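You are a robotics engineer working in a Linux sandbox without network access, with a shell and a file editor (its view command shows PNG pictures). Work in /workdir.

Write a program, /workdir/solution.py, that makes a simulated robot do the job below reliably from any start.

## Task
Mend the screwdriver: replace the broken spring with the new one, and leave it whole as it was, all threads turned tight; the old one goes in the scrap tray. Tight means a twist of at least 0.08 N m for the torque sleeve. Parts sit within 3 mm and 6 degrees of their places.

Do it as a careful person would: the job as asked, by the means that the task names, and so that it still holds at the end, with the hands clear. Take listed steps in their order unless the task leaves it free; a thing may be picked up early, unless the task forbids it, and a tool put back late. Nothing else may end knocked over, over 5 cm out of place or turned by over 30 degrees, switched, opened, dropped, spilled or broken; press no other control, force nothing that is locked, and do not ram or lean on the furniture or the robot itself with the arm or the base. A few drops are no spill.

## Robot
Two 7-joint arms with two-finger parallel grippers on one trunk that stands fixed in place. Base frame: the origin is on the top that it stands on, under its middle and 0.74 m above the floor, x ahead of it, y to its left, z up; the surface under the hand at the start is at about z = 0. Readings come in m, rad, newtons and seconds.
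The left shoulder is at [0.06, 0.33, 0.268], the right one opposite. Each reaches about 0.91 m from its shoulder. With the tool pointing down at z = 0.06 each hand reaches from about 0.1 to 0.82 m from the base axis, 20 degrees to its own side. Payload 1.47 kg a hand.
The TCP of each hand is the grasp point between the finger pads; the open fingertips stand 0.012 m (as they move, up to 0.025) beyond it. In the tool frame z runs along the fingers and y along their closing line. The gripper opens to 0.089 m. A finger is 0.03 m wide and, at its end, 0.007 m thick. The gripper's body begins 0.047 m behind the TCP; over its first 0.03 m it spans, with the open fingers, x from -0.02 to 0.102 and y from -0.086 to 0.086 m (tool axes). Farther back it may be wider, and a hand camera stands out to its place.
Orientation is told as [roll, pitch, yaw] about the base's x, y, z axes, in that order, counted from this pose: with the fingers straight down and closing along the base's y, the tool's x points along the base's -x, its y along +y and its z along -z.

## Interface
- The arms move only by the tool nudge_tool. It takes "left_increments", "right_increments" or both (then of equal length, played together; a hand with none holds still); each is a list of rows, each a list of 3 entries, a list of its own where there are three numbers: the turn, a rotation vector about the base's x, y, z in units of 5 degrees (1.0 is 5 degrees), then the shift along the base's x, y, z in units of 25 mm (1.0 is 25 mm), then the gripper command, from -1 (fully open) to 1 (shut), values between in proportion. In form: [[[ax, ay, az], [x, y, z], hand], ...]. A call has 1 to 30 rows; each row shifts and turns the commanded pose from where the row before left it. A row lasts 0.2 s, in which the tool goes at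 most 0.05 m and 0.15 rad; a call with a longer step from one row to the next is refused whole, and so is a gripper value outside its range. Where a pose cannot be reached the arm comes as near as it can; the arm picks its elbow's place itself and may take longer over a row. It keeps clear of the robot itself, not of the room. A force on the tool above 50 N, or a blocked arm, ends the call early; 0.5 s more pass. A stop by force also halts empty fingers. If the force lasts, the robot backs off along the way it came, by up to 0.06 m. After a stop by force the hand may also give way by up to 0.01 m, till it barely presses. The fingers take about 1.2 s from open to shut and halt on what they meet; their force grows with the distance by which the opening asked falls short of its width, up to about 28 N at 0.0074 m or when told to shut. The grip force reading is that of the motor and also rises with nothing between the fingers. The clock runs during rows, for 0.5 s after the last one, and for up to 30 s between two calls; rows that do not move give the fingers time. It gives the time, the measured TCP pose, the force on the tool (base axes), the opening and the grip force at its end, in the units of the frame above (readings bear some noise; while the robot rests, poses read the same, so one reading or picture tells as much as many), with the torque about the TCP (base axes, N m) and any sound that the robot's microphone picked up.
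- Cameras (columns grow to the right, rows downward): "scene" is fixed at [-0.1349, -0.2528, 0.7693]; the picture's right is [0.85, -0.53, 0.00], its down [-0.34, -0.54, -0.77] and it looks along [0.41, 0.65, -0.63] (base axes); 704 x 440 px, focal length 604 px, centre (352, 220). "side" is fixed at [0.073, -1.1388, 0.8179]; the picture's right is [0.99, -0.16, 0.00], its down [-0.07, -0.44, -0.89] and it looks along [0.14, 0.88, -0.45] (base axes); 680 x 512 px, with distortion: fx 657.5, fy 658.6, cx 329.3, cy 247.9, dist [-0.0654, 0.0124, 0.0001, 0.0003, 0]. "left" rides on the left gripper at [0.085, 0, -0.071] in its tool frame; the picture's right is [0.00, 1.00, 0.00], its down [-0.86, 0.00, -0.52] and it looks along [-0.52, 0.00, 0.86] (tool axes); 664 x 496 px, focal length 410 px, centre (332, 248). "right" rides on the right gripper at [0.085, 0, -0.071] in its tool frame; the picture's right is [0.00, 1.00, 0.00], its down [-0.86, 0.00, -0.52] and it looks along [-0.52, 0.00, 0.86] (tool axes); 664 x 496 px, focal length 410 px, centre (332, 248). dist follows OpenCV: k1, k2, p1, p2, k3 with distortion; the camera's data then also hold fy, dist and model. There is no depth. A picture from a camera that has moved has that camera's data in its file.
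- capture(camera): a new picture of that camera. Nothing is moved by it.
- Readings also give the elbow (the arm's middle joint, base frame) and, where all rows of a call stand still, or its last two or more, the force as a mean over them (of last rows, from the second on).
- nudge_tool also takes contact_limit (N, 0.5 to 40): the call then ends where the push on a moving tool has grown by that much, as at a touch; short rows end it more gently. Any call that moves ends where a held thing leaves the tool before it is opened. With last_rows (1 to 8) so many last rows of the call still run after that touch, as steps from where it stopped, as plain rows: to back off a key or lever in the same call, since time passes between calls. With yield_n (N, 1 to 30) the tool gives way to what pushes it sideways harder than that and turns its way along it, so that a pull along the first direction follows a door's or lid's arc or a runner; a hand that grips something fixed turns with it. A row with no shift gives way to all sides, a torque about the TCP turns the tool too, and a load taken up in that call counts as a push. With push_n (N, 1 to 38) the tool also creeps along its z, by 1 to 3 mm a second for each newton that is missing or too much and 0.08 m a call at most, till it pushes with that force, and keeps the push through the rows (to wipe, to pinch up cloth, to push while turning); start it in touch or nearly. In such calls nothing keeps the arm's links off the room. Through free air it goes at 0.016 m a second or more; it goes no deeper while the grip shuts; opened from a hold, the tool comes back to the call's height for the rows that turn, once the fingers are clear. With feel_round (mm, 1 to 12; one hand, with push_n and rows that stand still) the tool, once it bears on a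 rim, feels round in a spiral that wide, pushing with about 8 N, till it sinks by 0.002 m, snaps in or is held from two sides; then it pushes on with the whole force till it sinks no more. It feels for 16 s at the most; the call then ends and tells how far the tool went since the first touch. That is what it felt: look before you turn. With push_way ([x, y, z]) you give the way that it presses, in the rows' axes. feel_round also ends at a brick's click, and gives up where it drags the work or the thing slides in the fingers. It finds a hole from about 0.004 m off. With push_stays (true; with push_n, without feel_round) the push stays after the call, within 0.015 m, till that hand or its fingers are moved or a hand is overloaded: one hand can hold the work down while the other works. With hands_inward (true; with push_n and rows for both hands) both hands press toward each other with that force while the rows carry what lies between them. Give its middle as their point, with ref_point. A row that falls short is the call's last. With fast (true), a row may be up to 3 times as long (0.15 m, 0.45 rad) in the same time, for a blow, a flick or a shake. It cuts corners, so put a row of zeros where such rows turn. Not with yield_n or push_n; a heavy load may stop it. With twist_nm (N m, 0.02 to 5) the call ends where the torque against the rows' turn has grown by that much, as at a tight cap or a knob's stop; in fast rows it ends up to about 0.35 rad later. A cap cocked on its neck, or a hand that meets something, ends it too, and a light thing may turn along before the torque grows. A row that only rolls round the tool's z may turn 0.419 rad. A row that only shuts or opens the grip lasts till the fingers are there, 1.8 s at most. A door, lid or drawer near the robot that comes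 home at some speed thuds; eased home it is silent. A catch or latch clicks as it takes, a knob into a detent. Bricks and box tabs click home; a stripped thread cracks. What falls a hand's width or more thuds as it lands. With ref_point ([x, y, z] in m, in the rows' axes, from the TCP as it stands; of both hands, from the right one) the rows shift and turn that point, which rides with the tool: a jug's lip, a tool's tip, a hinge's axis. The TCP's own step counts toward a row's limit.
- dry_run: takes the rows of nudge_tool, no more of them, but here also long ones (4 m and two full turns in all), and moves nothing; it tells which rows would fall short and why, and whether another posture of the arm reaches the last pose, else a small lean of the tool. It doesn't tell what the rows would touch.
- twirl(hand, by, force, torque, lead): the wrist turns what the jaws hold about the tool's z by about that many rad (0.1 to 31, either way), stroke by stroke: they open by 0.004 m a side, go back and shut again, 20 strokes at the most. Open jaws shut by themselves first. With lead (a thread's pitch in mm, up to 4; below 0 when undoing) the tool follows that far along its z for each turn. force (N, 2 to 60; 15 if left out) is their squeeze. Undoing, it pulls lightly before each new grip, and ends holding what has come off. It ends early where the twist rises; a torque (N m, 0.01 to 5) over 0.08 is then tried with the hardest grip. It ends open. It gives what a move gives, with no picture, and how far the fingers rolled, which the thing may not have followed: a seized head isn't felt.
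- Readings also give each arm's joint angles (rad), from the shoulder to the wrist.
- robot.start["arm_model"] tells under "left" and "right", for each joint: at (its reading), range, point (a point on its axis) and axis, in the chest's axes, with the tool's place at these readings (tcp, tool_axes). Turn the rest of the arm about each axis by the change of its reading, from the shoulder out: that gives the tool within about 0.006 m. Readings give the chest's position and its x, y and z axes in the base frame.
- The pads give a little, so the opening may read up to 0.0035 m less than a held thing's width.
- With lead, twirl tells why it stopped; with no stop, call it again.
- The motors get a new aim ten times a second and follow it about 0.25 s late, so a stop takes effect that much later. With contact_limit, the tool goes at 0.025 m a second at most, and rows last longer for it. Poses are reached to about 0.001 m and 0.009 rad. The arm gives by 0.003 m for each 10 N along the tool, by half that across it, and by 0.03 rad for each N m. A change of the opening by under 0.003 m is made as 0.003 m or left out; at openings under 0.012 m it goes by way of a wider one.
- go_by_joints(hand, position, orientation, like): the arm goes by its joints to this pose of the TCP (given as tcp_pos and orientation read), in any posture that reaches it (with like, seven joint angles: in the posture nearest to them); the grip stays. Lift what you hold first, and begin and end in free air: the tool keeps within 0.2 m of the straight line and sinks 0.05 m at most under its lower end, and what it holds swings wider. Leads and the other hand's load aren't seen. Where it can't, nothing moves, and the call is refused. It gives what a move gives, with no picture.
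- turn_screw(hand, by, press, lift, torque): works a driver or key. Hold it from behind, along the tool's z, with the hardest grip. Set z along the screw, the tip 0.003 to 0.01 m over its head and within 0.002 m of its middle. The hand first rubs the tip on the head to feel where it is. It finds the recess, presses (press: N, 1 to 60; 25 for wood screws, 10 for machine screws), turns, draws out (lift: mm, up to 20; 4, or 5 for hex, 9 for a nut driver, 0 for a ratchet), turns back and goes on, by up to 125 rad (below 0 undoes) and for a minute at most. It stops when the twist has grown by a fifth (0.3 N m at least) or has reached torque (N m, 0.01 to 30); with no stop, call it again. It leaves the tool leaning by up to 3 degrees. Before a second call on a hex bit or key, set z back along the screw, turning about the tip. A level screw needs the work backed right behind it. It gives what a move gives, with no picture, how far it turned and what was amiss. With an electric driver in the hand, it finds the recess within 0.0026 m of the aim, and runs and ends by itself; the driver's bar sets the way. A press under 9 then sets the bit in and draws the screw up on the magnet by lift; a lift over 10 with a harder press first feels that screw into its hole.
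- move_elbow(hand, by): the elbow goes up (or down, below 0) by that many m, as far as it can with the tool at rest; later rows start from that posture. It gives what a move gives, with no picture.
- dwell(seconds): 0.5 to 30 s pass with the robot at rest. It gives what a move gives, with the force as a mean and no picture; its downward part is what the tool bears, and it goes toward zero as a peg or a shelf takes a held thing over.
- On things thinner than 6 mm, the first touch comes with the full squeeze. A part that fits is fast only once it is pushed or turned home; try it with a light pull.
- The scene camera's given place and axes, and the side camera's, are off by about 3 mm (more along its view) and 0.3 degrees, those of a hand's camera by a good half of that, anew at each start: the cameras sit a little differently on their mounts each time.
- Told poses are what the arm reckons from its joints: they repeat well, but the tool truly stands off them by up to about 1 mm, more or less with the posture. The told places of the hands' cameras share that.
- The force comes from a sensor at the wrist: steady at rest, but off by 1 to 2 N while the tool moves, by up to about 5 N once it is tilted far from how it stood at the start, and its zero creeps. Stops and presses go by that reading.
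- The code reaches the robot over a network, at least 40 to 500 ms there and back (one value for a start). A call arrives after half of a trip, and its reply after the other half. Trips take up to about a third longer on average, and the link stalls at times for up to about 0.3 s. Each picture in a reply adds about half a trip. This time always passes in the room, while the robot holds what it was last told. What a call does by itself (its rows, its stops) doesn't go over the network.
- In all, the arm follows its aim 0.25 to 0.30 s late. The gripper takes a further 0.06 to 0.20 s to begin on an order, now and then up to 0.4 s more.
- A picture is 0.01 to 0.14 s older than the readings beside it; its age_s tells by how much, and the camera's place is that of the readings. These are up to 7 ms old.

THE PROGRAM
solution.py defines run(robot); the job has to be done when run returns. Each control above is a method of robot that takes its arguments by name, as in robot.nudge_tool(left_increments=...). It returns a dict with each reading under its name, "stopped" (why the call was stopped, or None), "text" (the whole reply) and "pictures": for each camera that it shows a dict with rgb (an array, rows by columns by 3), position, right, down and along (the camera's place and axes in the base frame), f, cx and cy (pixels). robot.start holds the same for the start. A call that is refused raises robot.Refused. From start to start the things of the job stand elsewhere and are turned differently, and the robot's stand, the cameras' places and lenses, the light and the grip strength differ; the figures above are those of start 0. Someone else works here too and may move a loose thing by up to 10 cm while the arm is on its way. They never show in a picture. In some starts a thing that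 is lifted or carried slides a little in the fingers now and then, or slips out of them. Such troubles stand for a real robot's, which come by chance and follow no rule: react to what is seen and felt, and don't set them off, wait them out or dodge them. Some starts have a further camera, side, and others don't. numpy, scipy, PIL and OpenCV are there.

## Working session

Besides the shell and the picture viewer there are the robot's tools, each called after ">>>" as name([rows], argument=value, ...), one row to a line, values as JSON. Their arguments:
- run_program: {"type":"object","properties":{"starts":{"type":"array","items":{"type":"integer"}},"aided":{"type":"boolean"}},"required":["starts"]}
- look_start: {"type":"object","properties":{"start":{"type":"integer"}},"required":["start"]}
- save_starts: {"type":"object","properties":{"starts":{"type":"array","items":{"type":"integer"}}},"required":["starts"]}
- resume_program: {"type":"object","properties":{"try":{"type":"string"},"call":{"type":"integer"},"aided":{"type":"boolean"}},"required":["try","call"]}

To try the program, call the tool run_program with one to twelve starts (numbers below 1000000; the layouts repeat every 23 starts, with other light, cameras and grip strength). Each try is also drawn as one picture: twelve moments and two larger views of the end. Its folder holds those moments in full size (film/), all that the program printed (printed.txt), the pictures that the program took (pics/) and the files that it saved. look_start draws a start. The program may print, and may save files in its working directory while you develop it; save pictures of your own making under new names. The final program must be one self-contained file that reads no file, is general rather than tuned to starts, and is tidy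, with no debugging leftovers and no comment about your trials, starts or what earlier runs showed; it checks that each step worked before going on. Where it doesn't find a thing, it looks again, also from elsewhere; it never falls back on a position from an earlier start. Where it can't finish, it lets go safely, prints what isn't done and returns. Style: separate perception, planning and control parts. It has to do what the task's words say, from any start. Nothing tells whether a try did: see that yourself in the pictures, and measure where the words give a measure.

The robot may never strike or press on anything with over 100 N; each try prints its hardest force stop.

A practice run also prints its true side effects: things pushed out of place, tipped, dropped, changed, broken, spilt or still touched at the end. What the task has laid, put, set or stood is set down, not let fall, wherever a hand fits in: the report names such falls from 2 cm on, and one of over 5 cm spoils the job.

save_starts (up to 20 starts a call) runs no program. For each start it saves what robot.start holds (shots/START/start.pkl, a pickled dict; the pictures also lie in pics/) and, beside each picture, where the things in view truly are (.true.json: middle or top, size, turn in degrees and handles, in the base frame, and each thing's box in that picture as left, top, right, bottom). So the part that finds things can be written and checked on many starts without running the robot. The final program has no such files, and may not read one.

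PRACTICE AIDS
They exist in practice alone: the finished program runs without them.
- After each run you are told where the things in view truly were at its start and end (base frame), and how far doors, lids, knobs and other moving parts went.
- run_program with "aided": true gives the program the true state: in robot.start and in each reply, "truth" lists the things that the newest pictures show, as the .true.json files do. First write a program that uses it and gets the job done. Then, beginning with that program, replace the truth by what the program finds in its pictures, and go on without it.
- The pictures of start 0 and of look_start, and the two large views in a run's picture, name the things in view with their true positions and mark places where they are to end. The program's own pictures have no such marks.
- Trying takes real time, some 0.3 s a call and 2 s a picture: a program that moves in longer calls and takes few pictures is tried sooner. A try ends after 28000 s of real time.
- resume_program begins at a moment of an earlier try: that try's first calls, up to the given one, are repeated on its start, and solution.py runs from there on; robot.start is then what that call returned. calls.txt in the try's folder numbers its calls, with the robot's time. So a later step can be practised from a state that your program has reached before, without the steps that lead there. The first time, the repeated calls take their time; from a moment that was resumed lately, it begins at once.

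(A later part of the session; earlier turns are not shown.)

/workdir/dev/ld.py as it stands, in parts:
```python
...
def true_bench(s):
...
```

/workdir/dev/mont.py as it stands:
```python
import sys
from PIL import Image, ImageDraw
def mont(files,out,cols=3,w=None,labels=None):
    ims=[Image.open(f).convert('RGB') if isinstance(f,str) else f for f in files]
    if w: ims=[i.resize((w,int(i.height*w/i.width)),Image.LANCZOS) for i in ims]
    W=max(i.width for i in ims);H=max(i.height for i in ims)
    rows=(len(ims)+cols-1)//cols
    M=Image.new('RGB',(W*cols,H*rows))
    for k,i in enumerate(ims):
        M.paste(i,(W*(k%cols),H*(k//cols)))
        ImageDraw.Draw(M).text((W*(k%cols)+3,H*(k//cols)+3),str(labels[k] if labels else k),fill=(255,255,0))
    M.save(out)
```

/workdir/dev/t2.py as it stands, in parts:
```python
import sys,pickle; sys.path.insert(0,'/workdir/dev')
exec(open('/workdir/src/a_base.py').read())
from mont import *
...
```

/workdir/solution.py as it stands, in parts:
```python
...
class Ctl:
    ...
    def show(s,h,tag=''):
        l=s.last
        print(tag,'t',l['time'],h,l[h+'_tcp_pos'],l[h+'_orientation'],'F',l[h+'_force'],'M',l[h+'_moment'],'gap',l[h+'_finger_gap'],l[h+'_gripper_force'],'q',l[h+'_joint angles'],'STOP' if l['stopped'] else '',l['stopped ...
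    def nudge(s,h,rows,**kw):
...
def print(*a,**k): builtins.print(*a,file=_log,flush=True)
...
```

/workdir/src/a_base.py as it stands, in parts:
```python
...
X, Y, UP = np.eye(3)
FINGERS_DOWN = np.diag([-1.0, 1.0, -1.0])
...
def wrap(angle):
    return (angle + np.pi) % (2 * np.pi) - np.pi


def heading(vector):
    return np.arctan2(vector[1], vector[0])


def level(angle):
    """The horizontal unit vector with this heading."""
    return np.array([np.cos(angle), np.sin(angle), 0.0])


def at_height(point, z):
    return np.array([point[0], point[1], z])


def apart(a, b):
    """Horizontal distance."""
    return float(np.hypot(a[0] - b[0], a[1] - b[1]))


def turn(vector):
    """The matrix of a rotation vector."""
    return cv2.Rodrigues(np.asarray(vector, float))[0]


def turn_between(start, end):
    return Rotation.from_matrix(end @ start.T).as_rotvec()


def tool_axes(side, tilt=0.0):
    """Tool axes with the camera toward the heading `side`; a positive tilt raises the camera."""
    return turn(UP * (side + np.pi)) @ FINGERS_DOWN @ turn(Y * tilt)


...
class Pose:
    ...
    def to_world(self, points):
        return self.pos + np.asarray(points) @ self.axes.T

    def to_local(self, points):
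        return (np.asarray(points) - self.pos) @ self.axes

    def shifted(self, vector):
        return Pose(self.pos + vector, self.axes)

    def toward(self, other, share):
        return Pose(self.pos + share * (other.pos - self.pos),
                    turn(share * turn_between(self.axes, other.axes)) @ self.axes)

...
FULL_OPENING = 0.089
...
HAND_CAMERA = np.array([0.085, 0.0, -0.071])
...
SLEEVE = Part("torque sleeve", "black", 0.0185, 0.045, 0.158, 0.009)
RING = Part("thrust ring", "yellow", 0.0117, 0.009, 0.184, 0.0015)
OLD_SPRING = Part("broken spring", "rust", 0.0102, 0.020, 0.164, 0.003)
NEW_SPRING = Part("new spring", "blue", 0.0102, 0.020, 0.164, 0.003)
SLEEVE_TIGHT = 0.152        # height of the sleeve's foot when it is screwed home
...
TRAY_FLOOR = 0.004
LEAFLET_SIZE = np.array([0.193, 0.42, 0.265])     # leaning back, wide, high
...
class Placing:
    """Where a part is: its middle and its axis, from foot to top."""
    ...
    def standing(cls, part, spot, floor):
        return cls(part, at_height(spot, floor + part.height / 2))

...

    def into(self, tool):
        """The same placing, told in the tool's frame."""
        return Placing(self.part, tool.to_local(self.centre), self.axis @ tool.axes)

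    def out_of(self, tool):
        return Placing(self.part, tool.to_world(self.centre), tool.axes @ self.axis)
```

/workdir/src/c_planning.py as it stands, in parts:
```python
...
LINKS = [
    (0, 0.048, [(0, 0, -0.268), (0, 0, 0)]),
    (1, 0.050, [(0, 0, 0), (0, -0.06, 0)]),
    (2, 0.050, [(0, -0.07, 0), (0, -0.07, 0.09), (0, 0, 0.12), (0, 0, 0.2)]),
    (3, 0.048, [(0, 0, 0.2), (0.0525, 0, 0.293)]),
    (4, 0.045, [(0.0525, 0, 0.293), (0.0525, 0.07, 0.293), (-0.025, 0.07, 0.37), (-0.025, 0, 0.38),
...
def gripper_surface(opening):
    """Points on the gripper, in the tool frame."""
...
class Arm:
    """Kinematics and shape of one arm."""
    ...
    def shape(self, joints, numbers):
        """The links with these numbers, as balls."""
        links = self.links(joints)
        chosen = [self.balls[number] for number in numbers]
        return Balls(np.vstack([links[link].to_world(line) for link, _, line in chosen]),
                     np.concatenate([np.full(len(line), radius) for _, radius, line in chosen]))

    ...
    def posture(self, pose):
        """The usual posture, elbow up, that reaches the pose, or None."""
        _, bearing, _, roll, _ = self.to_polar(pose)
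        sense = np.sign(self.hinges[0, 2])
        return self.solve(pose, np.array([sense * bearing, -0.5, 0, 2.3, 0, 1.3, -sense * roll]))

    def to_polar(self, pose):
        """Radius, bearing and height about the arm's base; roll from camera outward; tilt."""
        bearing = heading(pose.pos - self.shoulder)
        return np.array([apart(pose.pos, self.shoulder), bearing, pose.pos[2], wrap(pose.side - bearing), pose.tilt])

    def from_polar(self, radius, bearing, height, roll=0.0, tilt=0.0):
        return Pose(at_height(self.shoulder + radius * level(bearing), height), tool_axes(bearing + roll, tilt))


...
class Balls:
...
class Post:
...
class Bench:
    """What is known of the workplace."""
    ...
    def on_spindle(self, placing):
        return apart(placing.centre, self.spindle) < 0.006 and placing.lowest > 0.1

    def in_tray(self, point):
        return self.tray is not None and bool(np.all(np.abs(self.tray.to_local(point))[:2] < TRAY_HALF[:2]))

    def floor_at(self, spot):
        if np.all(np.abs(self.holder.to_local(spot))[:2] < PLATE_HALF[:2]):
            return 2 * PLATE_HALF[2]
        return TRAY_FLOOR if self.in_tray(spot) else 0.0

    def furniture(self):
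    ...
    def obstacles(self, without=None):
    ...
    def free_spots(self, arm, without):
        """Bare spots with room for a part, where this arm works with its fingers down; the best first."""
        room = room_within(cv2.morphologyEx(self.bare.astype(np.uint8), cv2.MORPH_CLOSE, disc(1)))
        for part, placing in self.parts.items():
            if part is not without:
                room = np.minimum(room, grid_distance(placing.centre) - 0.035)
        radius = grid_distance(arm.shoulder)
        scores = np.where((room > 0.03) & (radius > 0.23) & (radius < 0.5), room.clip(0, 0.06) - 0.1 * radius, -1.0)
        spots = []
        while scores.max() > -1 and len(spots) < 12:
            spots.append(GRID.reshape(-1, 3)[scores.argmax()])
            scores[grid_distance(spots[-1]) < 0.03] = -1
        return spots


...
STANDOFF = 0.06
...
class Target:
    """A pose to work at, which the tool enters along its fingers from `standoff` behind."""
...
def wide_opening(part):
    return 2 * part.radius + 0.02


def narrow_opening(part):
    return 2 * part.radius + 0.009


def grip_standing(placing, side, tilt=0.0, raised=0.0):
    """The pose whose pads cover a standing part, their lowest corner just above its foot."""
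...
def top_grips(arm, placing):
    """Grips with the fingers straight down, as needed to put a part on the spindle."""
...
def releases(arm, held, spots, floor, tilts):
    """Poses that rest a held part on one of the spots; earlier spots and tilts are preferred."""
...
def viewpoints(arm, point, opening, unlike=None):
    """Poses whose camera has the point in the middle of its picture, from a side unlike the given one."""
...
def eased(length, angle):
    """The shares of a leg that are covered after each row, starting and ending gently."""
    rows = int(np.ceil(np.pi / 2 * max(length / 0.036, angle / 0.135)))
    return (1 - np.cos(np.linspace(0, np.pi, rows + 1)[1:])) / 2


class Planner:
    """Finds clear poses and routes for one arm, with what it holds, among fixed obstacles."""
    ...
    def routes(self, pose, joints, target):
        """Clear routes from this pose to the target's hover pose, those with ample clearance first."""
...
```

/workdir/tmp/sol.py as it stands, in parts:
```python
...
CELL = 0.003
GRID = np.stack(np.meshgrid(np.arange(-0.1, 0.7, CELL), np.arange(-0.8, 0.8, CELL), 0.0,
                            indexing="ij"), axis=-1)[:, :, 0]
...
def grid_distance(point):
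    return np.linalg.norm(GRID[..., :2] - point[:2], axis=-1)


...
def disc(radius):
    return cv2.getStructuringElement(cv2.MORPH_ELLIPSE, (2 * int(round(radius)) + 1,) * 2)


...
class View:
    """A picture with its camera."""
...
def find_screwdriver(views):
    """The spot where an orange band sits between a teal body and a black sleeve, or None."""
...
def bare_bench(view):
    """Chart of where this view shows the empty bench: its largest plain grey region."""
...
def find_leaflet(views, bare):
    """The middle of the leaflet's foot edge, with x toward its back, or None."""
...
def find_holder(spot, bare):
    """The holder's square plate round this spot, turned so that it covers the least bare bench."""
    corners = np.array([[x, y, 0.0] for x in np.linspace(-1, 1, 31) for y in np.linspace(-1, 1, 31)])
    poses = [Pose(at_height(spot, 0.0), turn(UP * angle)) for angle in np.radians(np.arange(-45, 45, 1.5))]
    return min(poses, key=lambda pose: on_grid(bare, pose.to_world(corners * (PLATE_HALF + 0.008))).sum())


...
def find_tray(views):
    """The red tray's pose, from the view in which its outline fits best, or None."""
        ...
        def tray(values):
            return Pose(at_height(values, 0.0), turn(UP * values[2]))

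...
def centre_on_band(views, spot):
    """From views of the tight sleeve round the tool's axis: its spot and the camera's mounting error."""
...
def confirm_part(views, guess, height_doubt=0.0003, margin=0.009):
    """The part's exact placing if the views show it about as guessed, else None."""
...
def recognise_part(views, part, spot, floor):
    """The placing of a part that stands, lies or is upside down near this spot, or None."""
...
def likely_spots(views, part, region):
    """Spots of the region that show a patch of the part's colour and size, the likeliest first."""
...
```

```bash
cd /workdir && python3 - <<'E'
p='src/c_planning.py'; s=open(p).read()
s=s.replace("""        scores = np.where((room > 0.03) & (radius > 0.23) & (radius < 0.5), room.clip(0, 0.06) - 0.1 * radius, -1.0)
""","""        scores = room.clip(0, 0.06) - 0.1 * radius - 0.05 * np.abs(GRID[..., 1])
        scores[(room < 0.03) | (radius < 0.235) | (radius > 0.5)] = -1
""")
open(p,'w').write(s)
E
cat > src/d_control.py <<'E'


# =============================================================================
# Control
# =============================================================================

ROWS_PER_CALL = 30
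TOUCH = 3.0             # N
STROKE = 1.0            # the wrist rolls this far to either side
STILL = np.zeros(3)


class Mishap(Exception):
    """A step did not go as planned."""


class Hand:
    """Moves one arm and its gripper, and keeps track of what it holds."""

    def __init__(self, robot, name):
        self.robot, self.name, self.readings = robot, name, robot.start
        self.arm = Arm(robot.start, name)
        self.asked_opening = FULL_OPENING
        self.mount_error = np.zeros(3)
        self.held = None    # a placing in the tool frame

    def reading(self, what):
        return np.array(self.readings[f"{self.name}_{what}"], float)

    @property
    def pose(self):
        rotation = Rotation.from_euler("xyz", self.reading("orientation")).as_matrix()
        return Pose(self.reading("tcp_pos"), rotation @ FINGERS_DOWN)

    @property
    def joints(self):
        return self.reading("joint angles")

    def look(self):
        return View(self.robot.capture(camera=self.name)["pictures"][self.name], self.pose, self.mount_error)

    def grips(self, part):
        return -0.004 < self.reading("finger_gap") - 2 * part.radius < 0.002

    # ---- Rows

    def row(self, rotation=STILL, shift=STILL):
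        return [(np.degrees(rotation) / 5).tolist(), (shift / 0.025).tolist(),
                1 - 2 * self.asked_opening / FULL_OPENING]

    def grip_row(self, opening):
        self.asked_opening = opening
        return self.row()

    def roll_rows(self, angle, step=0.4):
        count = max(1, int(np.ceil(abs(angle) / step - 0.01)))
        return [self.row(rotation=UP * angle / count)] * count

    def rows_along(self, poses):
        poses = [self.pose] + poses
        return [self.row(turn_between(a.axes, b.axes), b.pos - a.pos) for a, b in zip(poses, poses[1:])]

    def play(self, rows, **limits):
        """Run the rows; tells whether they ran to their end."""
        for first in range(0, len(rows), ROWS_PER_CALL):
            increments = {f"{self.name}_increments": rows[first:first + ROWS_PER_CALL]}
            self.readings = self.robot.nudge_tool(**increments, **limits)
            if self.held and not self.grips(self.held.part):
                lost, self.held = self.held.part, None
                raise Mishap(f"the {lost.name} slipped out of the fingers")
            if self.readings["stopped"]:
                return False
        return True

    # ---- Moves

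    def can_follow(self, poses):
        stride = 1 + len(poses) // ROWS_PER_CALL
        rows = self.rows_along(poses[::-stride][::-1])
        try:
            return "every row is in reach" in self.robot.dry_run(**{f"{self.name}_increments": rows})["text"]
        except self.robot.Refused:
            return False

    def follow(self, poses):
        if not self.play(self.rows_along(poses)) or np.linalg.norm(self.pose.pos - poses[-1].pos) > 0.006:
            raise Mishap(f"the {self.name} arm was held up on its way")

    def glide(self, goal):
        """Straight to the goal, through free air."""
        start = self.pose
        shares = eased(np.linalg.norm(goal.pos - start.pos), np.linalg.norm(turn_between(start.axes, goal.axes)))
        self.follow([start.toward(goal, share) for share in shares[:-1]] + [goal])

    def creep(self, goal, step=0.005):
        """Slowly toward the goal; tells whether it got there without touching anything."""
        start = self.pose
        count = 1 + int(np.linalg.norm(goal.pos - start.pos) / step)
        poses = [start.toward(goal, share) for share in np.linspace(0, 1, count + 1)[1:]]
        return self.play(self.rows_along(poses), contact_limit=TOUCH)

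    def feel_down(self, goal):
        """Sink onto the goal in short legs; tells how far above it something was touched, or None."""
        for height in (0.06, 0.042, 0.01, -0.005):
            if self.pose.pos[2] > goal.pos[2] + height + 0.002:
                if not self.creep(goal.shifted(UP * height), 0.005 if height > 0 else 0.002):
                    return self.pose.pos[2] - goal.pos[2]
        return None

    def set_opening(self, opening):
        self.play([self.grip_row(opening), self.row()])

    def let_go(self):
        """Open a little; tells where the part was left."""
        placing, self.held = self.held.out_of(self.pose), None
        self.set_opening(narrow_opening(placing.part))
        return placing

    def lifting_force(self):
        self.play([self.row()] * 3)
        return -self.reading("mean force")[2]

    # ---- Turning the sleeve; `seat` is the pose that grips it in the middle of a stroke

    def begin_stroke(self, seat, roll):
        """Open, roll to one end of the stroke and centre there."""
        swing = roll - wrap(self.pose.side - seat.side)
        self.play([self.grip_row(narrow_opening(SLEEVE))] + self.roll_rows(swing))
        if np.linalg.norm(self.pose.pos - seat.pos) > 0.001:
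            self.glide(Pose(seat.pos, turn(UP * roll) @ seat.axes))

    def stroke(self, seat, sense, step=0.4, **limits):
        """Grip the sleeve and turn it, anticlockwise for a positive sense; tells how far it went."""
        self.begin_stroke(seat, -sense * STROKE)
        self.play([self.grip_row(2 * SLEEVE.radius - 0.01)] + self.roll_rows(2 * sense * STROKE, step), **limits)
        return STROKE + sense * wrap(self.pose.side - seat.side)

    def comes_loose(self):
        """Whether what is gripped follows a light pull."""
        start, at_rest = self.pose, self.lifting_force()
        self.play([self.row(shift=UP * 0.0008)] * 2)
        loose = self.lifting_force() - at_rest < 1.8
        if not loose:
            self.glide(start)
        return loose
E
cat > src/e_job.py <<'E'


# =============================================================================
# The job
# =============================================================================

ATTEMPTS = 6
THREAD_ANGLE = 24.0         # the sleeve's thread has nearly four turns
FINAL_TWIST = 0.16          # N m, twice what counts as tight
STATION_HEIGHT = 0.272      # here any held part clears the bit


class Workplace:
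    """The two hands at the bench: looking round, getting about, picking up and setting down."""

    def __init__(self, robot):
        self.robot = robot
        self.worker, self.helper = Hand(robot, "left"), Hand(robot, "right")
        self.bench = Bench([self.worker.arm.shoulder, self.helper.arm.shoulder])

    # ---- Getting about

    def other(self, hand):
        return self.helper if hand is self.worker else self.worker

    def rest_pose(self, hand):
        outward = np.sign(hand.arm.shoulder[1])
        if hand is self.worker:
            return hand.arm.from_polar(0.36, 1.6 * outward, 0.38)
        return hand.arm.from_polar(0.31, -0.5 * outward, 0.42)

    def planner(self, hand, held=None, ignoring=None):
        """A planner for this hand while the other one rests."""
        other = self.other(hand)
        rest = self.rest_pose(other)
        resting = [other.arm.shape(other.arm.posture(rest), range(len(LINKS))),
                   Balls(rest.to_world(gripper_surface(FULL_OPENING)[::40]), 0.03)]
        return Planner(hand.arm, self.bench.obstacles(ignoring) + resting, held)

    def travel(self, hand, targets, ignoring=None, suits=None):
        """Bring the hand to the hover pose of the best target that it can get to, and return that target."""
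        planner = self.planner(hand, hand.held)
        workable = self.planner(hand, hand.held, ignoring).workable(targets)
        for target in islice(filter(suits, workable), 25):
            for route in islice(planner.routes(hand.pose, hand.joints, target), 3):
                if hand.can_follow(route + [target.pose]):
                    if not hand.held:
                        hand.asked_opening = target.opening
                    hand.follow(route)
                    return target
        raise Mishap(f"the {hand.name} hand finds no clear way")

    def go(self, hand, targets, ignoring=None, suits=None):
        """The same, once the other hand is out of the way."""
        other = self.other(hand)
        rest = self.rest_pose(other)
        if np.linalg.norm(other.pose.pos - rest.pos) > 0.02:
            self.travel(other, [Target(rest, FULL_OPENING)])
        return self.travel(hand, targets, ignoring, suits)

    @property
    def station(self):
        """The pose over the screwdriver, with the camera turned away from the arm's base."""
        spindle = self.bench.spindle
        return Pose(at_height(spindle, STATION_HEIGHT), tool_axes(heading(spindle - self.worker.arm.shoulder)))

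    def go_to_station(self, part):
        self.go(self.worker, [Target(self.station, wide_opening(part))])

    def back_off(self, hand):
        """Draw a hand out of where it was working."""
        pose = hand.pose
        if self.bench.holder and apart(pose.pos, self.bench.spindle) < 0.02:
            distance = STATION_HEIGHT - pose.pos[2]
        else:
            distance = STANDOFF if pose.pos[2] < 0.06 else 0.0
        if distance > 0.005:
            hand.creep(pose.shifted(-distance * pose.axes[:, 2]))

    # ---- Looking

    def fixed_views(self):
        cameras = [name for name in ("scene", "side") if name in self.robot.start["pictures"]]
        return [View(self.robot.capture(camera=name)["pictures"][name]) for name in cameras]

    def look_round(self, bearing, radius=0.26, swings=(0.7, -0.2, -1.0)):
        """Views from high up, on an arc round the working arm's base."""
        arm, views = self.worker.arm, []
        for swing in swings:
            pose = arm.from_polar(radius, bearing + swing * np.sign(arm.shoulder[1]), 0.38, tilt=0.35)
            self.go(self.worker, [Target(pose, FULL_OPENING)])
            views.append(self.worker.look())
        return views

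    def survey(self):
        """Find the screwdriver and chart the bench round it; the nearer hand becomes the worker."""
        rough = find_screwdriver([View(picture) for picture in self.robot.start["pictures"].values()])
        hands = [self.worker, self.helper]
        tries = [(hand, 0.0, radius) for radius in (0.26, 0.38) for hand in hands]
        if rough is not None:
            nearer = min(hands, key=lambda hand: apart(hand.arm.shoulder, rough))
            tries.insert(0, (nearer, heading(rough - nearer.arm.shoulder), apart(rough, nearer.arm.shoulder) + 0.12))
        for hand, bearing, radius in tries:
            self.worker, self.helper = hand, self.other(hand)
            views = self.look_round(bearing, radius)
            spot = find_screwdriver(views)
            if spot is not None:
                self.chart(views)
                self.bench.holder = find_holder(spot, self.bench.bare)
                return views
        raise Mishap("the screwdriver is nowhere to be seen")

    def chart(self, views):
        bench = self.bench
        bench.bare = np.any([bare_bench(view) for view in views], axis=0)
        bench.leaflet = find_leaflet(views, bench.bare) or bench.leaflet
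        bench.tray = find_tray(views) or bench.tray

    def overview(self, radius=0.26):
        views = self.look_round(self.station.side, radius)
        self.chart(views)
        return views

    def look_at(self, point, unlike=None):
        screens = self.bench.furniture() + [Post(base, 0.06, 0.4) for base in self.bench.arm_bases]

        def in_sight(target):
            ray = np.linspace(target.pose.to_world(HAND_CAMERA), point, 20)[:-3]
            return all(solid.distance(ray).min() > 0.012 for solid in screens)

        self.go(self.worker, viewpoints(self.worker.arm, point, 0.07, unlike), suits=in_sight)
        return self.worker.look()

    def inspect(self, part, spot):
        """Look closely whether the part is at this spot; from a second side unless it plainly stands there."""
        floor, views = self.bench.floor_at(spot), []
        for _ in range(2):
            views.append(self.look_at(at_height(spot, floor + part.height / 2), views[0].tool.side if views else None))
            placing = recognise_part(views, part, spot, floor)
            if placing and placing.upright:
                break
        return placing

    def seen_on_spindle(self, part):
        self.go_to_station(part)
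        placing = confirm_part([self.worker.look()], Placing.standing(part, self.bench.spindle, part.seat))
        return placing if placing and apart(placing.centre, self.bench.spindle) < 0.003 else None

    def spot_part(self, part, views):
        region = cv2.dilate(self.bench.bare.astype(np.uint8), disc(0.065 / CELL)) > 0
        if self.bench.leaflet:
            behind, along, _ = np.moveaxis(self.bench.leaflet.to_local(GRID), -1, 0)
            region &= (behind < 0) | (np.abs(along) > LEAFLET_SIZE[1] / 2)
        for spot in likely_spots(views + self.fixed_views(), part, region & (grid_distance(self.bench.spindle) > 0.03)):
            placing = self.inspect(part, spot)
            if placing:
                return placing
        return None

    def locate(self, part):
        """Where the part is; if that is not known, it is sought."""
        placing = (self.bench.parts.get(part) or self.seen_on_spindle(part)
                   or self.spot_part(part, self.overview()) or self.spot_part(part, self.overview(0.36)))
        if placing is None:
            raise Mishap(f"the {part.name} is nowhere to be seen")
        self.bench.parts[part] = placing
        return placing

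    # ---- Picking up and setting down

    def grip(self, hand, placing, pose):
        """Come down round the part, shut the fingers and see how it sits in them."""
        part = placing.part
        self.bench.parts.pop(part, None)
        if not hand.creep(pose.shifted(-0.02 * pose.axes[:, 2])) or not hand.creep(pose):
            raise Mishap(f"the fingers met something beside the {part.name}")
        hand.set_opening(0.0)
        seen = hand.grips(part) and confirm_part([hand.look()], placing)
        if not seen:
            hand.set_opening(wide_opening(part))
            raise Mishap(f"the {part.name} is not in the fingers")
        hand.held = seen.into(hand.pose)

    def pick_up(self, hand, placing, targets, suits=None):
        part = placing.part
        target = self.go(hand, targets, part, suits)
        seen = confirm_part([hand.look()], placing)
        if seen is None:
            del self.bench.parts[part]
            raise Mishap(f"the {part.name} is not where it was")
        pose = target.pose.shifted(seen.centre - placing.centre)
        self.grip(hand, seen, pose)
        hand.follow([pose.shifted(UP * 0.003), pose.shifted(UP * 0.01), pose.toward(target.hover, 0.6), target.hover])
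        return target

    def set_down(self, hand, spots, floor, tilts, suits=None):
        part = hand.held.part
        target = self.go(hand, releases(hand.arm, hand.held, spots, floor, tilts), suits=suits)
        above = hand.feel_down(target.pose) if hand.creep(target.pose.shifted(UP * 0.011)) else np.inf
        if above is None or above > 0.01:
            self.bench.bare &= grid_distance(target.pose.pos) > 0.03
            raise Mishap(f"the {part.name} finds no rest where it was to go")
        placing = hand.let_go()
        hand.glide(target.hover)
        hand.set_opening(wide_opening(part))
        seen = recognise_part([hand.look()], part, placing.centre, floor)
        if seen:
            self.bench.parts[part] = seen

    def is_handy(self, placing):
        """Whether the worker can go on with a part that rests like this."""
        grips = top_grips if placing.upright else righting_grips
        return any(self.planner(self.worker, ignoring=placing.part).workable(grips(self.worker.arm, placing)))

    def put_aside(self, hand, tilt=None):
        """Set what the hand holds on a free spot of the bench."""
        held, verdicts = hand.held, {}

        def leaves_it_handy(target):
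            placing = held.out_of(target.pose).settled()
            key = tuple(np.r_[placing.centre, placing.axis].round(2))
            if key not in verdicts:
                verdicts[key] = self.is_handy(placing)
            return verdicts[key]

        spots = self.bench.free_spots(self.worker.arm, held.part)
        self.set_down(hand, spots, 0.0, [hand.pose.tilt if tilt is None else tilt], leaves_it_handy)

    def rearrange(self, placing):
        """Stand a part up or move it into the open, with whichever hand can."""
        kinds = [shifting_grips] if placing.upright else [righting_grips, shifting_grips]
        for grips, hand in product(kinds, (self.worker, self.helper)):
            targets = grips(hand.arm, placing)
            if any(self.planner(hand, ignoring=placing.part).workable(targets)):
                try:
                    target = self.pick_up(hand, placing, targets)
                except NoWay:
                    continue
                return self.put_aside(hand, target.next_tilt)
        raise Mishap(f"neither hand can get at the {placing.part.name}")

    def make_ready(self, part):
        """See to it that the part stands where the worker can take it from above."""
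        for _ in range(5):
            placing = self.locate(part)
            if self.bench.on_spindle(placing) or placing.upright and self.is_handy(placing):
                return placing
            self.rearrange(placing)
        raise Mishap(f"the {part.name} does not come to stand")

    def fetch(self, part):
        """Take the part into the working hand, with its axis along the fingers."""
        placing, hand = self.make_ready(part), self.worker
        if not self.bench.on_spindle(placing):
            try:
                self.pick_up(hand, placing, top_grips(hand.arm, placing))
            except NoWay:
                self.rearrange(placing)
                raise
            return
        self.go_to_station(part)
        self.grip(hand, placing, self.seat_pose(part))
        if not hand.creep(self.station):
            hand.creep(self.seat_pose(part))
            hand.let_go()
            raise Mishap(f"the {part.name} sticks on the spindle")

    def seat_pose(self, part):
        return grip_standing(Placing.standing(part, self.bench.spindle, part.seat), self.station.side)

    def tidy_hands(self):
        for hand in (self.worker, self.helper):
            self.back_off(hand)
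            if hand.held:
                self.put_aside(hand)


class Repair(Workplace):
    """The steps of the repair.  Each can be begun again after a mishap."""

    def prepare(self):
        views = self.survey()
        self.centre_on_sleeve()
        placing = self.spot_part(NEW_SPRING, views)
        if placing:
            self.bench.parts[NEW_SPRING] = placing

    def centre_on_sleeve(self):
        """Find the screwdriver's axis, and the camera's true place, by rolling the hand round the sleeve."""
        hand, bench = self.worker, self.bench
        hand.mount_error = np.zeros(3)
        self.go_to_station(SLEEVE)
        seen = confirm_part([hand.look()], Placing.standing(SLEEVE, bench.spindle, SLEEVE_TIGHT))
        if seen is None:
            raise Mishap("the sleeve does not show under the hand")
        bench.holder = replace(bench.holder, pos=at_height(seen.centre, 0.0))
        seat = self.seat_pose(SLEEVE)
        hand.glide(self.station)
        if not hand.creep(seat):
            raise Mishap("the fingers met the sleeve")
        views = [hand.look()]
        for swing in (STROKE, -2 * STROKE):
            hand.play(hand.roll_rows(swing))
            views.append(hand.look())
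        hand.play(hand.roll_rows(STROKE))
        found = centre_on_band(views, bench.spindle)
        if found is None:
            raise Mishap("the sleeve's band does not show clearly")
        spot, hand.mount_error = found
        bench.holder = replace(bench.holder, pos=spot)
        hand.glide(self.station)

    def reach_sleeve(self):
        seat = self.seat_pose(SLEEVE)
        self.go_to_station(SLEEVE)
        if not self.worker.creep(seat):
            raise Mishap("the fingers met the sleeve")
        return seat

    def unscrew(self):
        hand, seat, turned = self.worker, self.reach_sleeve(), 0.0
        while turned < THREAD_ANGLE + STROKE or not hand.comes_loose():
            if turned > 2 * THREAD_ANGLE:
                raise Mishap("the sleeve does not come off its thread")
            turned += max(hand.stroke(seat, +1), STROKE)
        hand.glide(Pose(seat.pos, hand.pose.axes))
        hand.begin_stroke(seat, 0.0)
        hand.glide(self.station)

    def take_off(self, part):
        if self.bench.on_spindle(self.locate(part)):
            self.fetch(part)
            self.put_aside(self.worker)
            if self.bench.on_spindle(self.locate(part)):
                raise Mishap(f"the {part.name} is still on the spindle")

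    def scrap(self, part):
        hand, bench = self.worker, self.bench
        if bench.in_tray(self.locate(part).centre):
            return
        self.fetch(part)
        offsets = sorted(product((0, -0.015, 0.015), (0, -0.012, 0.012), (0,)), key=np.linalg.norm)
        self.set_down(hand, bench.tray.to_world(offsets), TRAY_FLOOR, np.radians([0, -5, -10, -15, -20]))
        if not bench.in_tray(self.locate(part).centre):
            raise Mishap(f"the {part.name} is not in the tray")

    def slip_over_spindle(self):
        """Lower the held part to its seat, feeling round for the way where it catches."""
        hand, part = self.worker, self.worker.held.part
        seat = Placing.standing(part, self.bench.spindle, part.seat)
        goal = self.station.shifted(seat.centre - hand.held.out_of(self.station).centre)
        offsets = [STILL] + [radius * level(angle) for radius in (0.001, 0.002) for angle in np.arange(6) * np.pi / 3]
        for offset in offsets:
            hand.glide(Pose(at_height(goal.pos + offset, hand.pose.pos[2] + 0.003), goal.axes))
            above = hand.feel_down(goal.shifted(offset))
            if above is None:
                break
            if above < 0.002:
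                return
        raise Mishap(f"the {part.name} does not come to rest on its seat")

    def fit(self, part):
        if self.bench.on_spindle(self.locate(part)):
            return
        self.fetch(part)
        self.go_to_station(part)
        self.worker.look()
        self.slip_over_spindle()
        self.worker.let_go()
        self.worker.glide(self.station)
        if not self.bench.on_spindle(self.locate(part)):
            raise Mishap(f"the {part.name} is not on its seat")

    def tighten(self):
        hand, seat, turned = self.worker, self.reach_sleeve(), 0.0
        at_rest = hand.reading("moment")[2]
        for _ in range(24):
            step = 0.4 if turned < THREAD_ANGLE - 5 * STROKE else 0.12
            turned += hand.stroke(seat, -1, step, twist_nm=FINAL_TWIST)
            if hand.reading("moment")[2] - at_rest > 0.75 * FINAL_TWIST:
                break
        else:
            turned = None
        hand.begin_stroke(seat, 0.0)
        seen = confirm_part([hand.look()], Placing.standing(SLEEVE, self.bench.spindle, SLEEVE_TIGHT))
        hand.glide(self.station)
        if turned is None or seen is None or apart(seen.centre, self.bench.spindle) > 0.002:
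            raise Mishap("the sleeve does not screw home")

    def stand_clear(self):
        self.tidy_hands()
        self.go(self.worker, [Target(self.rest_pose(self.worker), FULL_OPENING)])

    def steps(self):
        return [
            ("find the screwdriver", self.prepare),
            ("lay the new spring ready", lambda: self.make_ready(NEW_SPRING)),
            ("unscrew the torque sleeve", self.unscrew),
            ("take off the torque sleeve", lambda: self.take_off(SLEEVE)),
            ("take off the thrust ring", lambda: self.take_off(RING)),
            ("put the broken spring in the scrap tray", lambda: self.scrap(OLD_SPRING)),
            ("fit the new spring", lambda: self.fit(NEW_SPRING)),
            ("fit the thrust ring", lambda: self.fit(RING)),
            ("fit the torque sleeve", lambda: self.fit(SLEEVE)),
            ("tighten the torque sleeve", self.tighten),
        ]

    def persist(self, name, step):
        """Tells whether the step came off within a few attempts."""
        for attempt in range(ATTEMPTS):
            try:
                if attempt:
                    self.tidy_hands()
                step()
                return True
            except (Mishap, self.robot.Refused) as mishap:
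                print(f"While trying to {name}: {mishap}.")
        return False


def run(robot):
    repair = Repair(robot)
    steps = repair.steps()
    while steps and repair.persist(*steps[0]):
        del steps[0]
    repair.persist("stand clear", repair.stand_clear)
    print("Not done: " + "; ".join(name for name, _ in steps) + "." if steps else "The screwdriver is mended.")
E
python3 - <<'E'
p='/workdir/src/d_control.py'; s=open(p).read()
s=s.replace('''    """A step did not go as planned."""
''','''    """A step did not go as planned."""


class NoWay(Mishap):
    """A hand cannot get to where it is wanted."""
''')
open(p,'w').write(s)
p='/workdir/src/e_job.py'; s=open(p).read()
s=s.replace('raise Mishap(f"the {hand.name} hand finds no clear way")','raise NoWay(f"the {hand.name} hand finds no clear way")')
open(p,'w').write(s)
p='/workdir/src/a_base.py'; s=open(p).read()
s=s.replace('''    def into(self, tool):''','''    def settled(self):
        """How the part comes to rest when it is let go with its lowest edge on a floor."""
        axis = level(heading(self.axis)) if self.lying else np.sign(self.axis[2]) * UP
        rise = self.part.radius if self.lying else self.part.height / 2
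        return Placing(self.part, at_height(self.centre, self.lowest + rise), axis)

    def into(self, tool):''')
open(p,'w').write(s)
E
cat > dev/harness.py <<'E'


# ---------------- dev harness ----------------
import builtins as _b, pickle as _pk, time as _t, traceback as _tb, os as _os
_log=open('log.txt','w'); _S={'n':0,'t':0,'truth':{},'views':0}
def L(*a): _b.print(f"[{_S['n']:3d} {_S['t']:6.1f}]",*a,file=_log,flush=True)
def mm(v): return '('+','.join(f'{x*1e3:.1f}' for x in np.atleast_1d(v))+')'
def pl(p): return None if p is None else f"{p.part.name} {mm(p.centre)} ax{np.round(p.axis,2).tolist()}"
class Spy:
    def __init__(s,r): s.r=r; s.start=r.start; s.Refused=r.Refused
    def __getattr__(s,k):
        def f(**kw):
            _S['n']+=1
            try: o=getattr(s.r,k)(**kw)
            except s.r.Refused as e: L(k,'REFUSED',e); raise
            _S['t']=o.get('time',_S['t'])
            if k=='capture':
                tr=o.get('truth',[]); _S['truth']={t['name']:t for t in tr}
                L('capture',kw['camera'],[(t['name'][:6],t.get('centre',t.get('top')),t.get('tilt')) for t in tr if t['name'][:4] in('torq','thru','brok','new ')])
            elif k=='dry_run':
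                if 'every row is in reach' not in o['text']: L('DRY',o['text'][:300].replace('\n',' '))
            else:
                h='left' if 'left_increments' in kw or kw.get('hand')=='left' else 'right'
                P=Pose(np.array(o[h+'_tcp_pos']),Rotation.from_euler('xyz',o[h+'_orientation']).as_matrix()@FINGERS_DOWN)
                ex=[(a,str(v)[:110]) for a,v in o.items() if not a.startswith(('left','right','chest','stopped')) and a not in('time','text','pictures','truth','arm_model')]
                L(h[0],len(kw.get(h+'_increments',[])),mm(P.pos),f's{P.side:.2f} t{P.tilt:.2f}','F',o.get(h+'_mean force',o[h+'_force']),'Mz',o[h+'_moment'][2],'g',o[h+'_finger_gap'],'q',np.round(o[h+'_joint angles'],1).tolist(),('STOP '+o['stopped'][10:110]) if o['stopped'] else '',ex or '')
            return o
        return f
def _wrap(owner,name,show):
    g=owner if isinstance(owner,dict) else None
    f=g[name] if g else getattr(owner,name)
    def w(*a,**k):
        if show is None: L('>>',name,[x.name if isinstance(x,(Part,Hand)) else x for x in a if isinstance(x,(Part,Hand,str))])
        try: r=f(*a,**k)
        except Mishap as e:
            if not getattr(e,'told',0): e.told=1; L('!! MISHAP in',name,e)
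            raise
        if show: L('  ',name,'->',show(r,*a))
        return r
    if g: g[name]=w
    else: setattr(owner,name,w)
def _err(r,part):
    t=_S['truth'].get(part.name)
    return f"{pl(r) or part.name+' None'} doubt {_S.get('doubt',0)*1e3:.2f}"+(f" err {mm(r.centre-t['centre'])}" if r and t else '')
_d=doubt_of
def doubt_of(tr,p):
    _S['doubt']=_d(tr,p); return _S['doubt']
_vi=View.__init__
def _vinit(s,picture,tool=None,mount_error=np.zeros(3)):
    _vi(s,picture,tool,mount_error); s.n=_S['n']
    _os.makedirs('v',exist_ok=True)
    if s.n: _pk.dump((dict(picture,rgb=cv2.imencode('.png',np.asarray(picture['rgb']))[1]),tool and (tool.pos,tool.axes),mount_error,_S['truth']),open(f'v/{s.n:03d}.pkl','wb'))
View.__init__=_vinit
_calls=[]
def _rec(kind,r,views,part,*rest):
    _calls.append((kind,[v.n for v in views],part.name,rest,r and (r.centre,r.axis))); _pk.dump(_calls,open('percep.pkl','wb'))
    return _err(r,part)
_wrap(globals(),'confirm_part',lambda r,v,g,*a:_rec('confirm',r,v,g.part,g.centre,g.axis))
_wrap(globals(),'recognise_part',lambda r,v,p,s,f:_rec('recognise',r,v,p,s,f))
_wrap(globals(),'likely_spots',lambda r,*a:[mm(x[:2]) for x in r])
_wrap(globals(),'centre_on_band',lambda r,*a:r and (mm(r[0]),mm(r[1])))
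_wrap(globals(),'find_screwdriver',lambda r,*a:r is not None and mm(r))
for _n in('find_tray','find_leaflet','find_holder'): _wrap(globals(),_n,lambda r,*a:r and (mm(r.pos),round(np.degrees(heading(r.axes[:,0])))))
_wrap(Hand,'feel_down',lambda r,*a:r if r is None else mm(r))
_wrap(Hand,'comes_loose',lambda r,*a:r)
_wrap(Workplace,'grip',lambda r,s,h,*a:pl(h.held))
for _n in('persist',): _wrap(Repair,_n,None)
for _n in('pick_up','set_down','rearrange','inspect','overview','fetch','tidy_hands','spot_part'): _wrap(Workplace,_n,None)
for _n in('slip_over_spindle','centre_on_sleeve','tighten','unscrew','fit','scrap','take_off'): _wrap(Repair,_n,None)
_wrap(Workplace,'travel',lambda r,s,h,*a:f"polar {np.round(h.arm.to_polar(r.pose),2).tolist()} cpu {_t.process_time():.0f}")
ATTEMPTS=__ATTEMPTS__
_run=run
def run(robot):
    try: _run(Spy(robot))
    except Exception: L(_tb.format_exc()); _b.print(_tb.format_exc()[-600:])
E
cat > dev/build.sh <<'E'
#!/bin/bash
# build.sh [dev ATTEMPTS]
cd /workdir; cat src/*.py > solution.py
if [ "$1" = dev ]; then sed "s/__ATTEMPTS__/${2:-ATTEMPTS}/" dev/harness.py >> solution.py; [ -n "$3" ] && cat $3 >> solution.py; fi
python3 -m py_compile solution.py && wc -l solution.py
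E
chmod +x dev/build.sh; bash dev/build.sh dev 2
```

```text
1662 solution.py
```

>>> run_program(starts=[4,0], aided=true)

```text
start 4: the program ran to its end; ended at 556 s after 271 calls; force stops 0; side effects: none; picture: runs/010_start4/film.png
truly, at the start (base frame, m): new spring middle [0.272, 0.147, 0.01], turned -5.0 degrees; torque sleeve middle [0.2, 0.31, 0.174], turned -90.0 degrees; scrap tray top [0.18, 0.47, 0.004], turned -90.0 degrees; purple and green fan jig middle [0.349, -0.113, 0.031], turned -90.0 degrees; clutch leaflet middle [0.491, 0.308, 0.133], turned -93.0 degrees; cordless screwdriver middle [0.2, 0.31, 0.114], turned -90.0 degrees
truly, at the end (base frame, m): new spring middle [0.272, 0.147, 0.01], turned -5.0 degrees; thrust ring middle [0.159, 0.014, 0.005], turned -154.0 degrees; torque sleeve middle [0.128, 0.102, 0.023], turned -103.0 degrees; broken spring middle [0.2, 0.31, 0.174], turned -89.0 degrees; scrap tray top [0.18, 0.47, 0.004], turned -90.0 degrees; purple and green fan jig middle [0.349, -0.113, 0.031], turned -90.0 degrees; ageing supply middle [0.33, -0.335, 0.038], turned -90.0 degrees; channel chart middle [0.541, -0.335, 0.133], turned -90.0 degrees; narrow white plug middle [0.201, -0.157, 0.005], turned -90.0 degrees; wide red plug middle [0.202, -0.244, 0.005], turned -90.0 degrees; wide white plug middle [0.202, -0.109, 0.005], turned -90.0 degrees
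While trying to put the broken spring in the scrap tray: the broken spring is nowhere to be seen.
While trying to put the broken spring in the scrap tray: the broken spring is nowhere to be seen.
Not done: put the broken spring in the scrap tray; fit the new spring; fit the thrust ring; fit the torque sleeve; tighten the torque sleeve.

start 0: the program ran to its end; ended at 183 s after 109 calls; force stops 0; side effects: none; picture: runs/010_start0/film.png
truly, at the start (base frame, m): new spring middle [0.177, 0.221, 0.01], turned 125.0 degrees; torque sleeve middle [0.2, 0.31, 0.174], turned -90.0 degrees; scrap tray top [0.18, 0.47, 0.004], turned -90.0 degrees; clutch leaflet middle [0.445, 0.242, 0.133], turned -74.0 degrees; purple and green fan jig middle [0.349, -0.113, 0.031], turned -90.0 degrees; wide white plug middle [0.202, -0.109, 0.005], turned -90.0 degrees; cordless screwdriver middle [0.2, 0.31, 0.114], turned -90.0 degrees; narrow white plug middle [0.201, -0.156, 0.005], turned -90.0 degrees
truly, at the end (base frame, m): new spring middle [0.097, 0.097, 0.01], turned 131.0 degrees; torque sleeve middle [0.2, 0.31, 0.174], turned -90.0 degrees; scrap tray top [0.18, 0.47, 0.004], turned -90.0 degrees; purple and green fan jig middle [0.349, -0.113, 0.031], turned -90.0 degrees; ageing supply middle [0.33, -0.335, 0.038], turned -90.0 degrees; channel chart middle [0.541, -0.335, 0.133], turned -90.0 degrees; narrow white plug middle [0.201, -0.156, 0.005], turned -90.0 degrees; wide red plug middle [0.202, -0.243, 0.005], turned -90.0 degrees; wide white plug middle [0.202, -0.109, 0.005], turned -90.0 degrees
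While trying to lay the new spring ready: the new spring is not where it was.
While trying to lay the new spring ready: the right arm was held up on its way.
Not done: lay the new spring ready; unscrew the torque sleeve; take off the torque sleeve; take off the thrust ring; put the broken spring in the scrap tray; fit the new spring; fit the thrust ring; fit the torque sleeve; tighten the torque sleeve.
```

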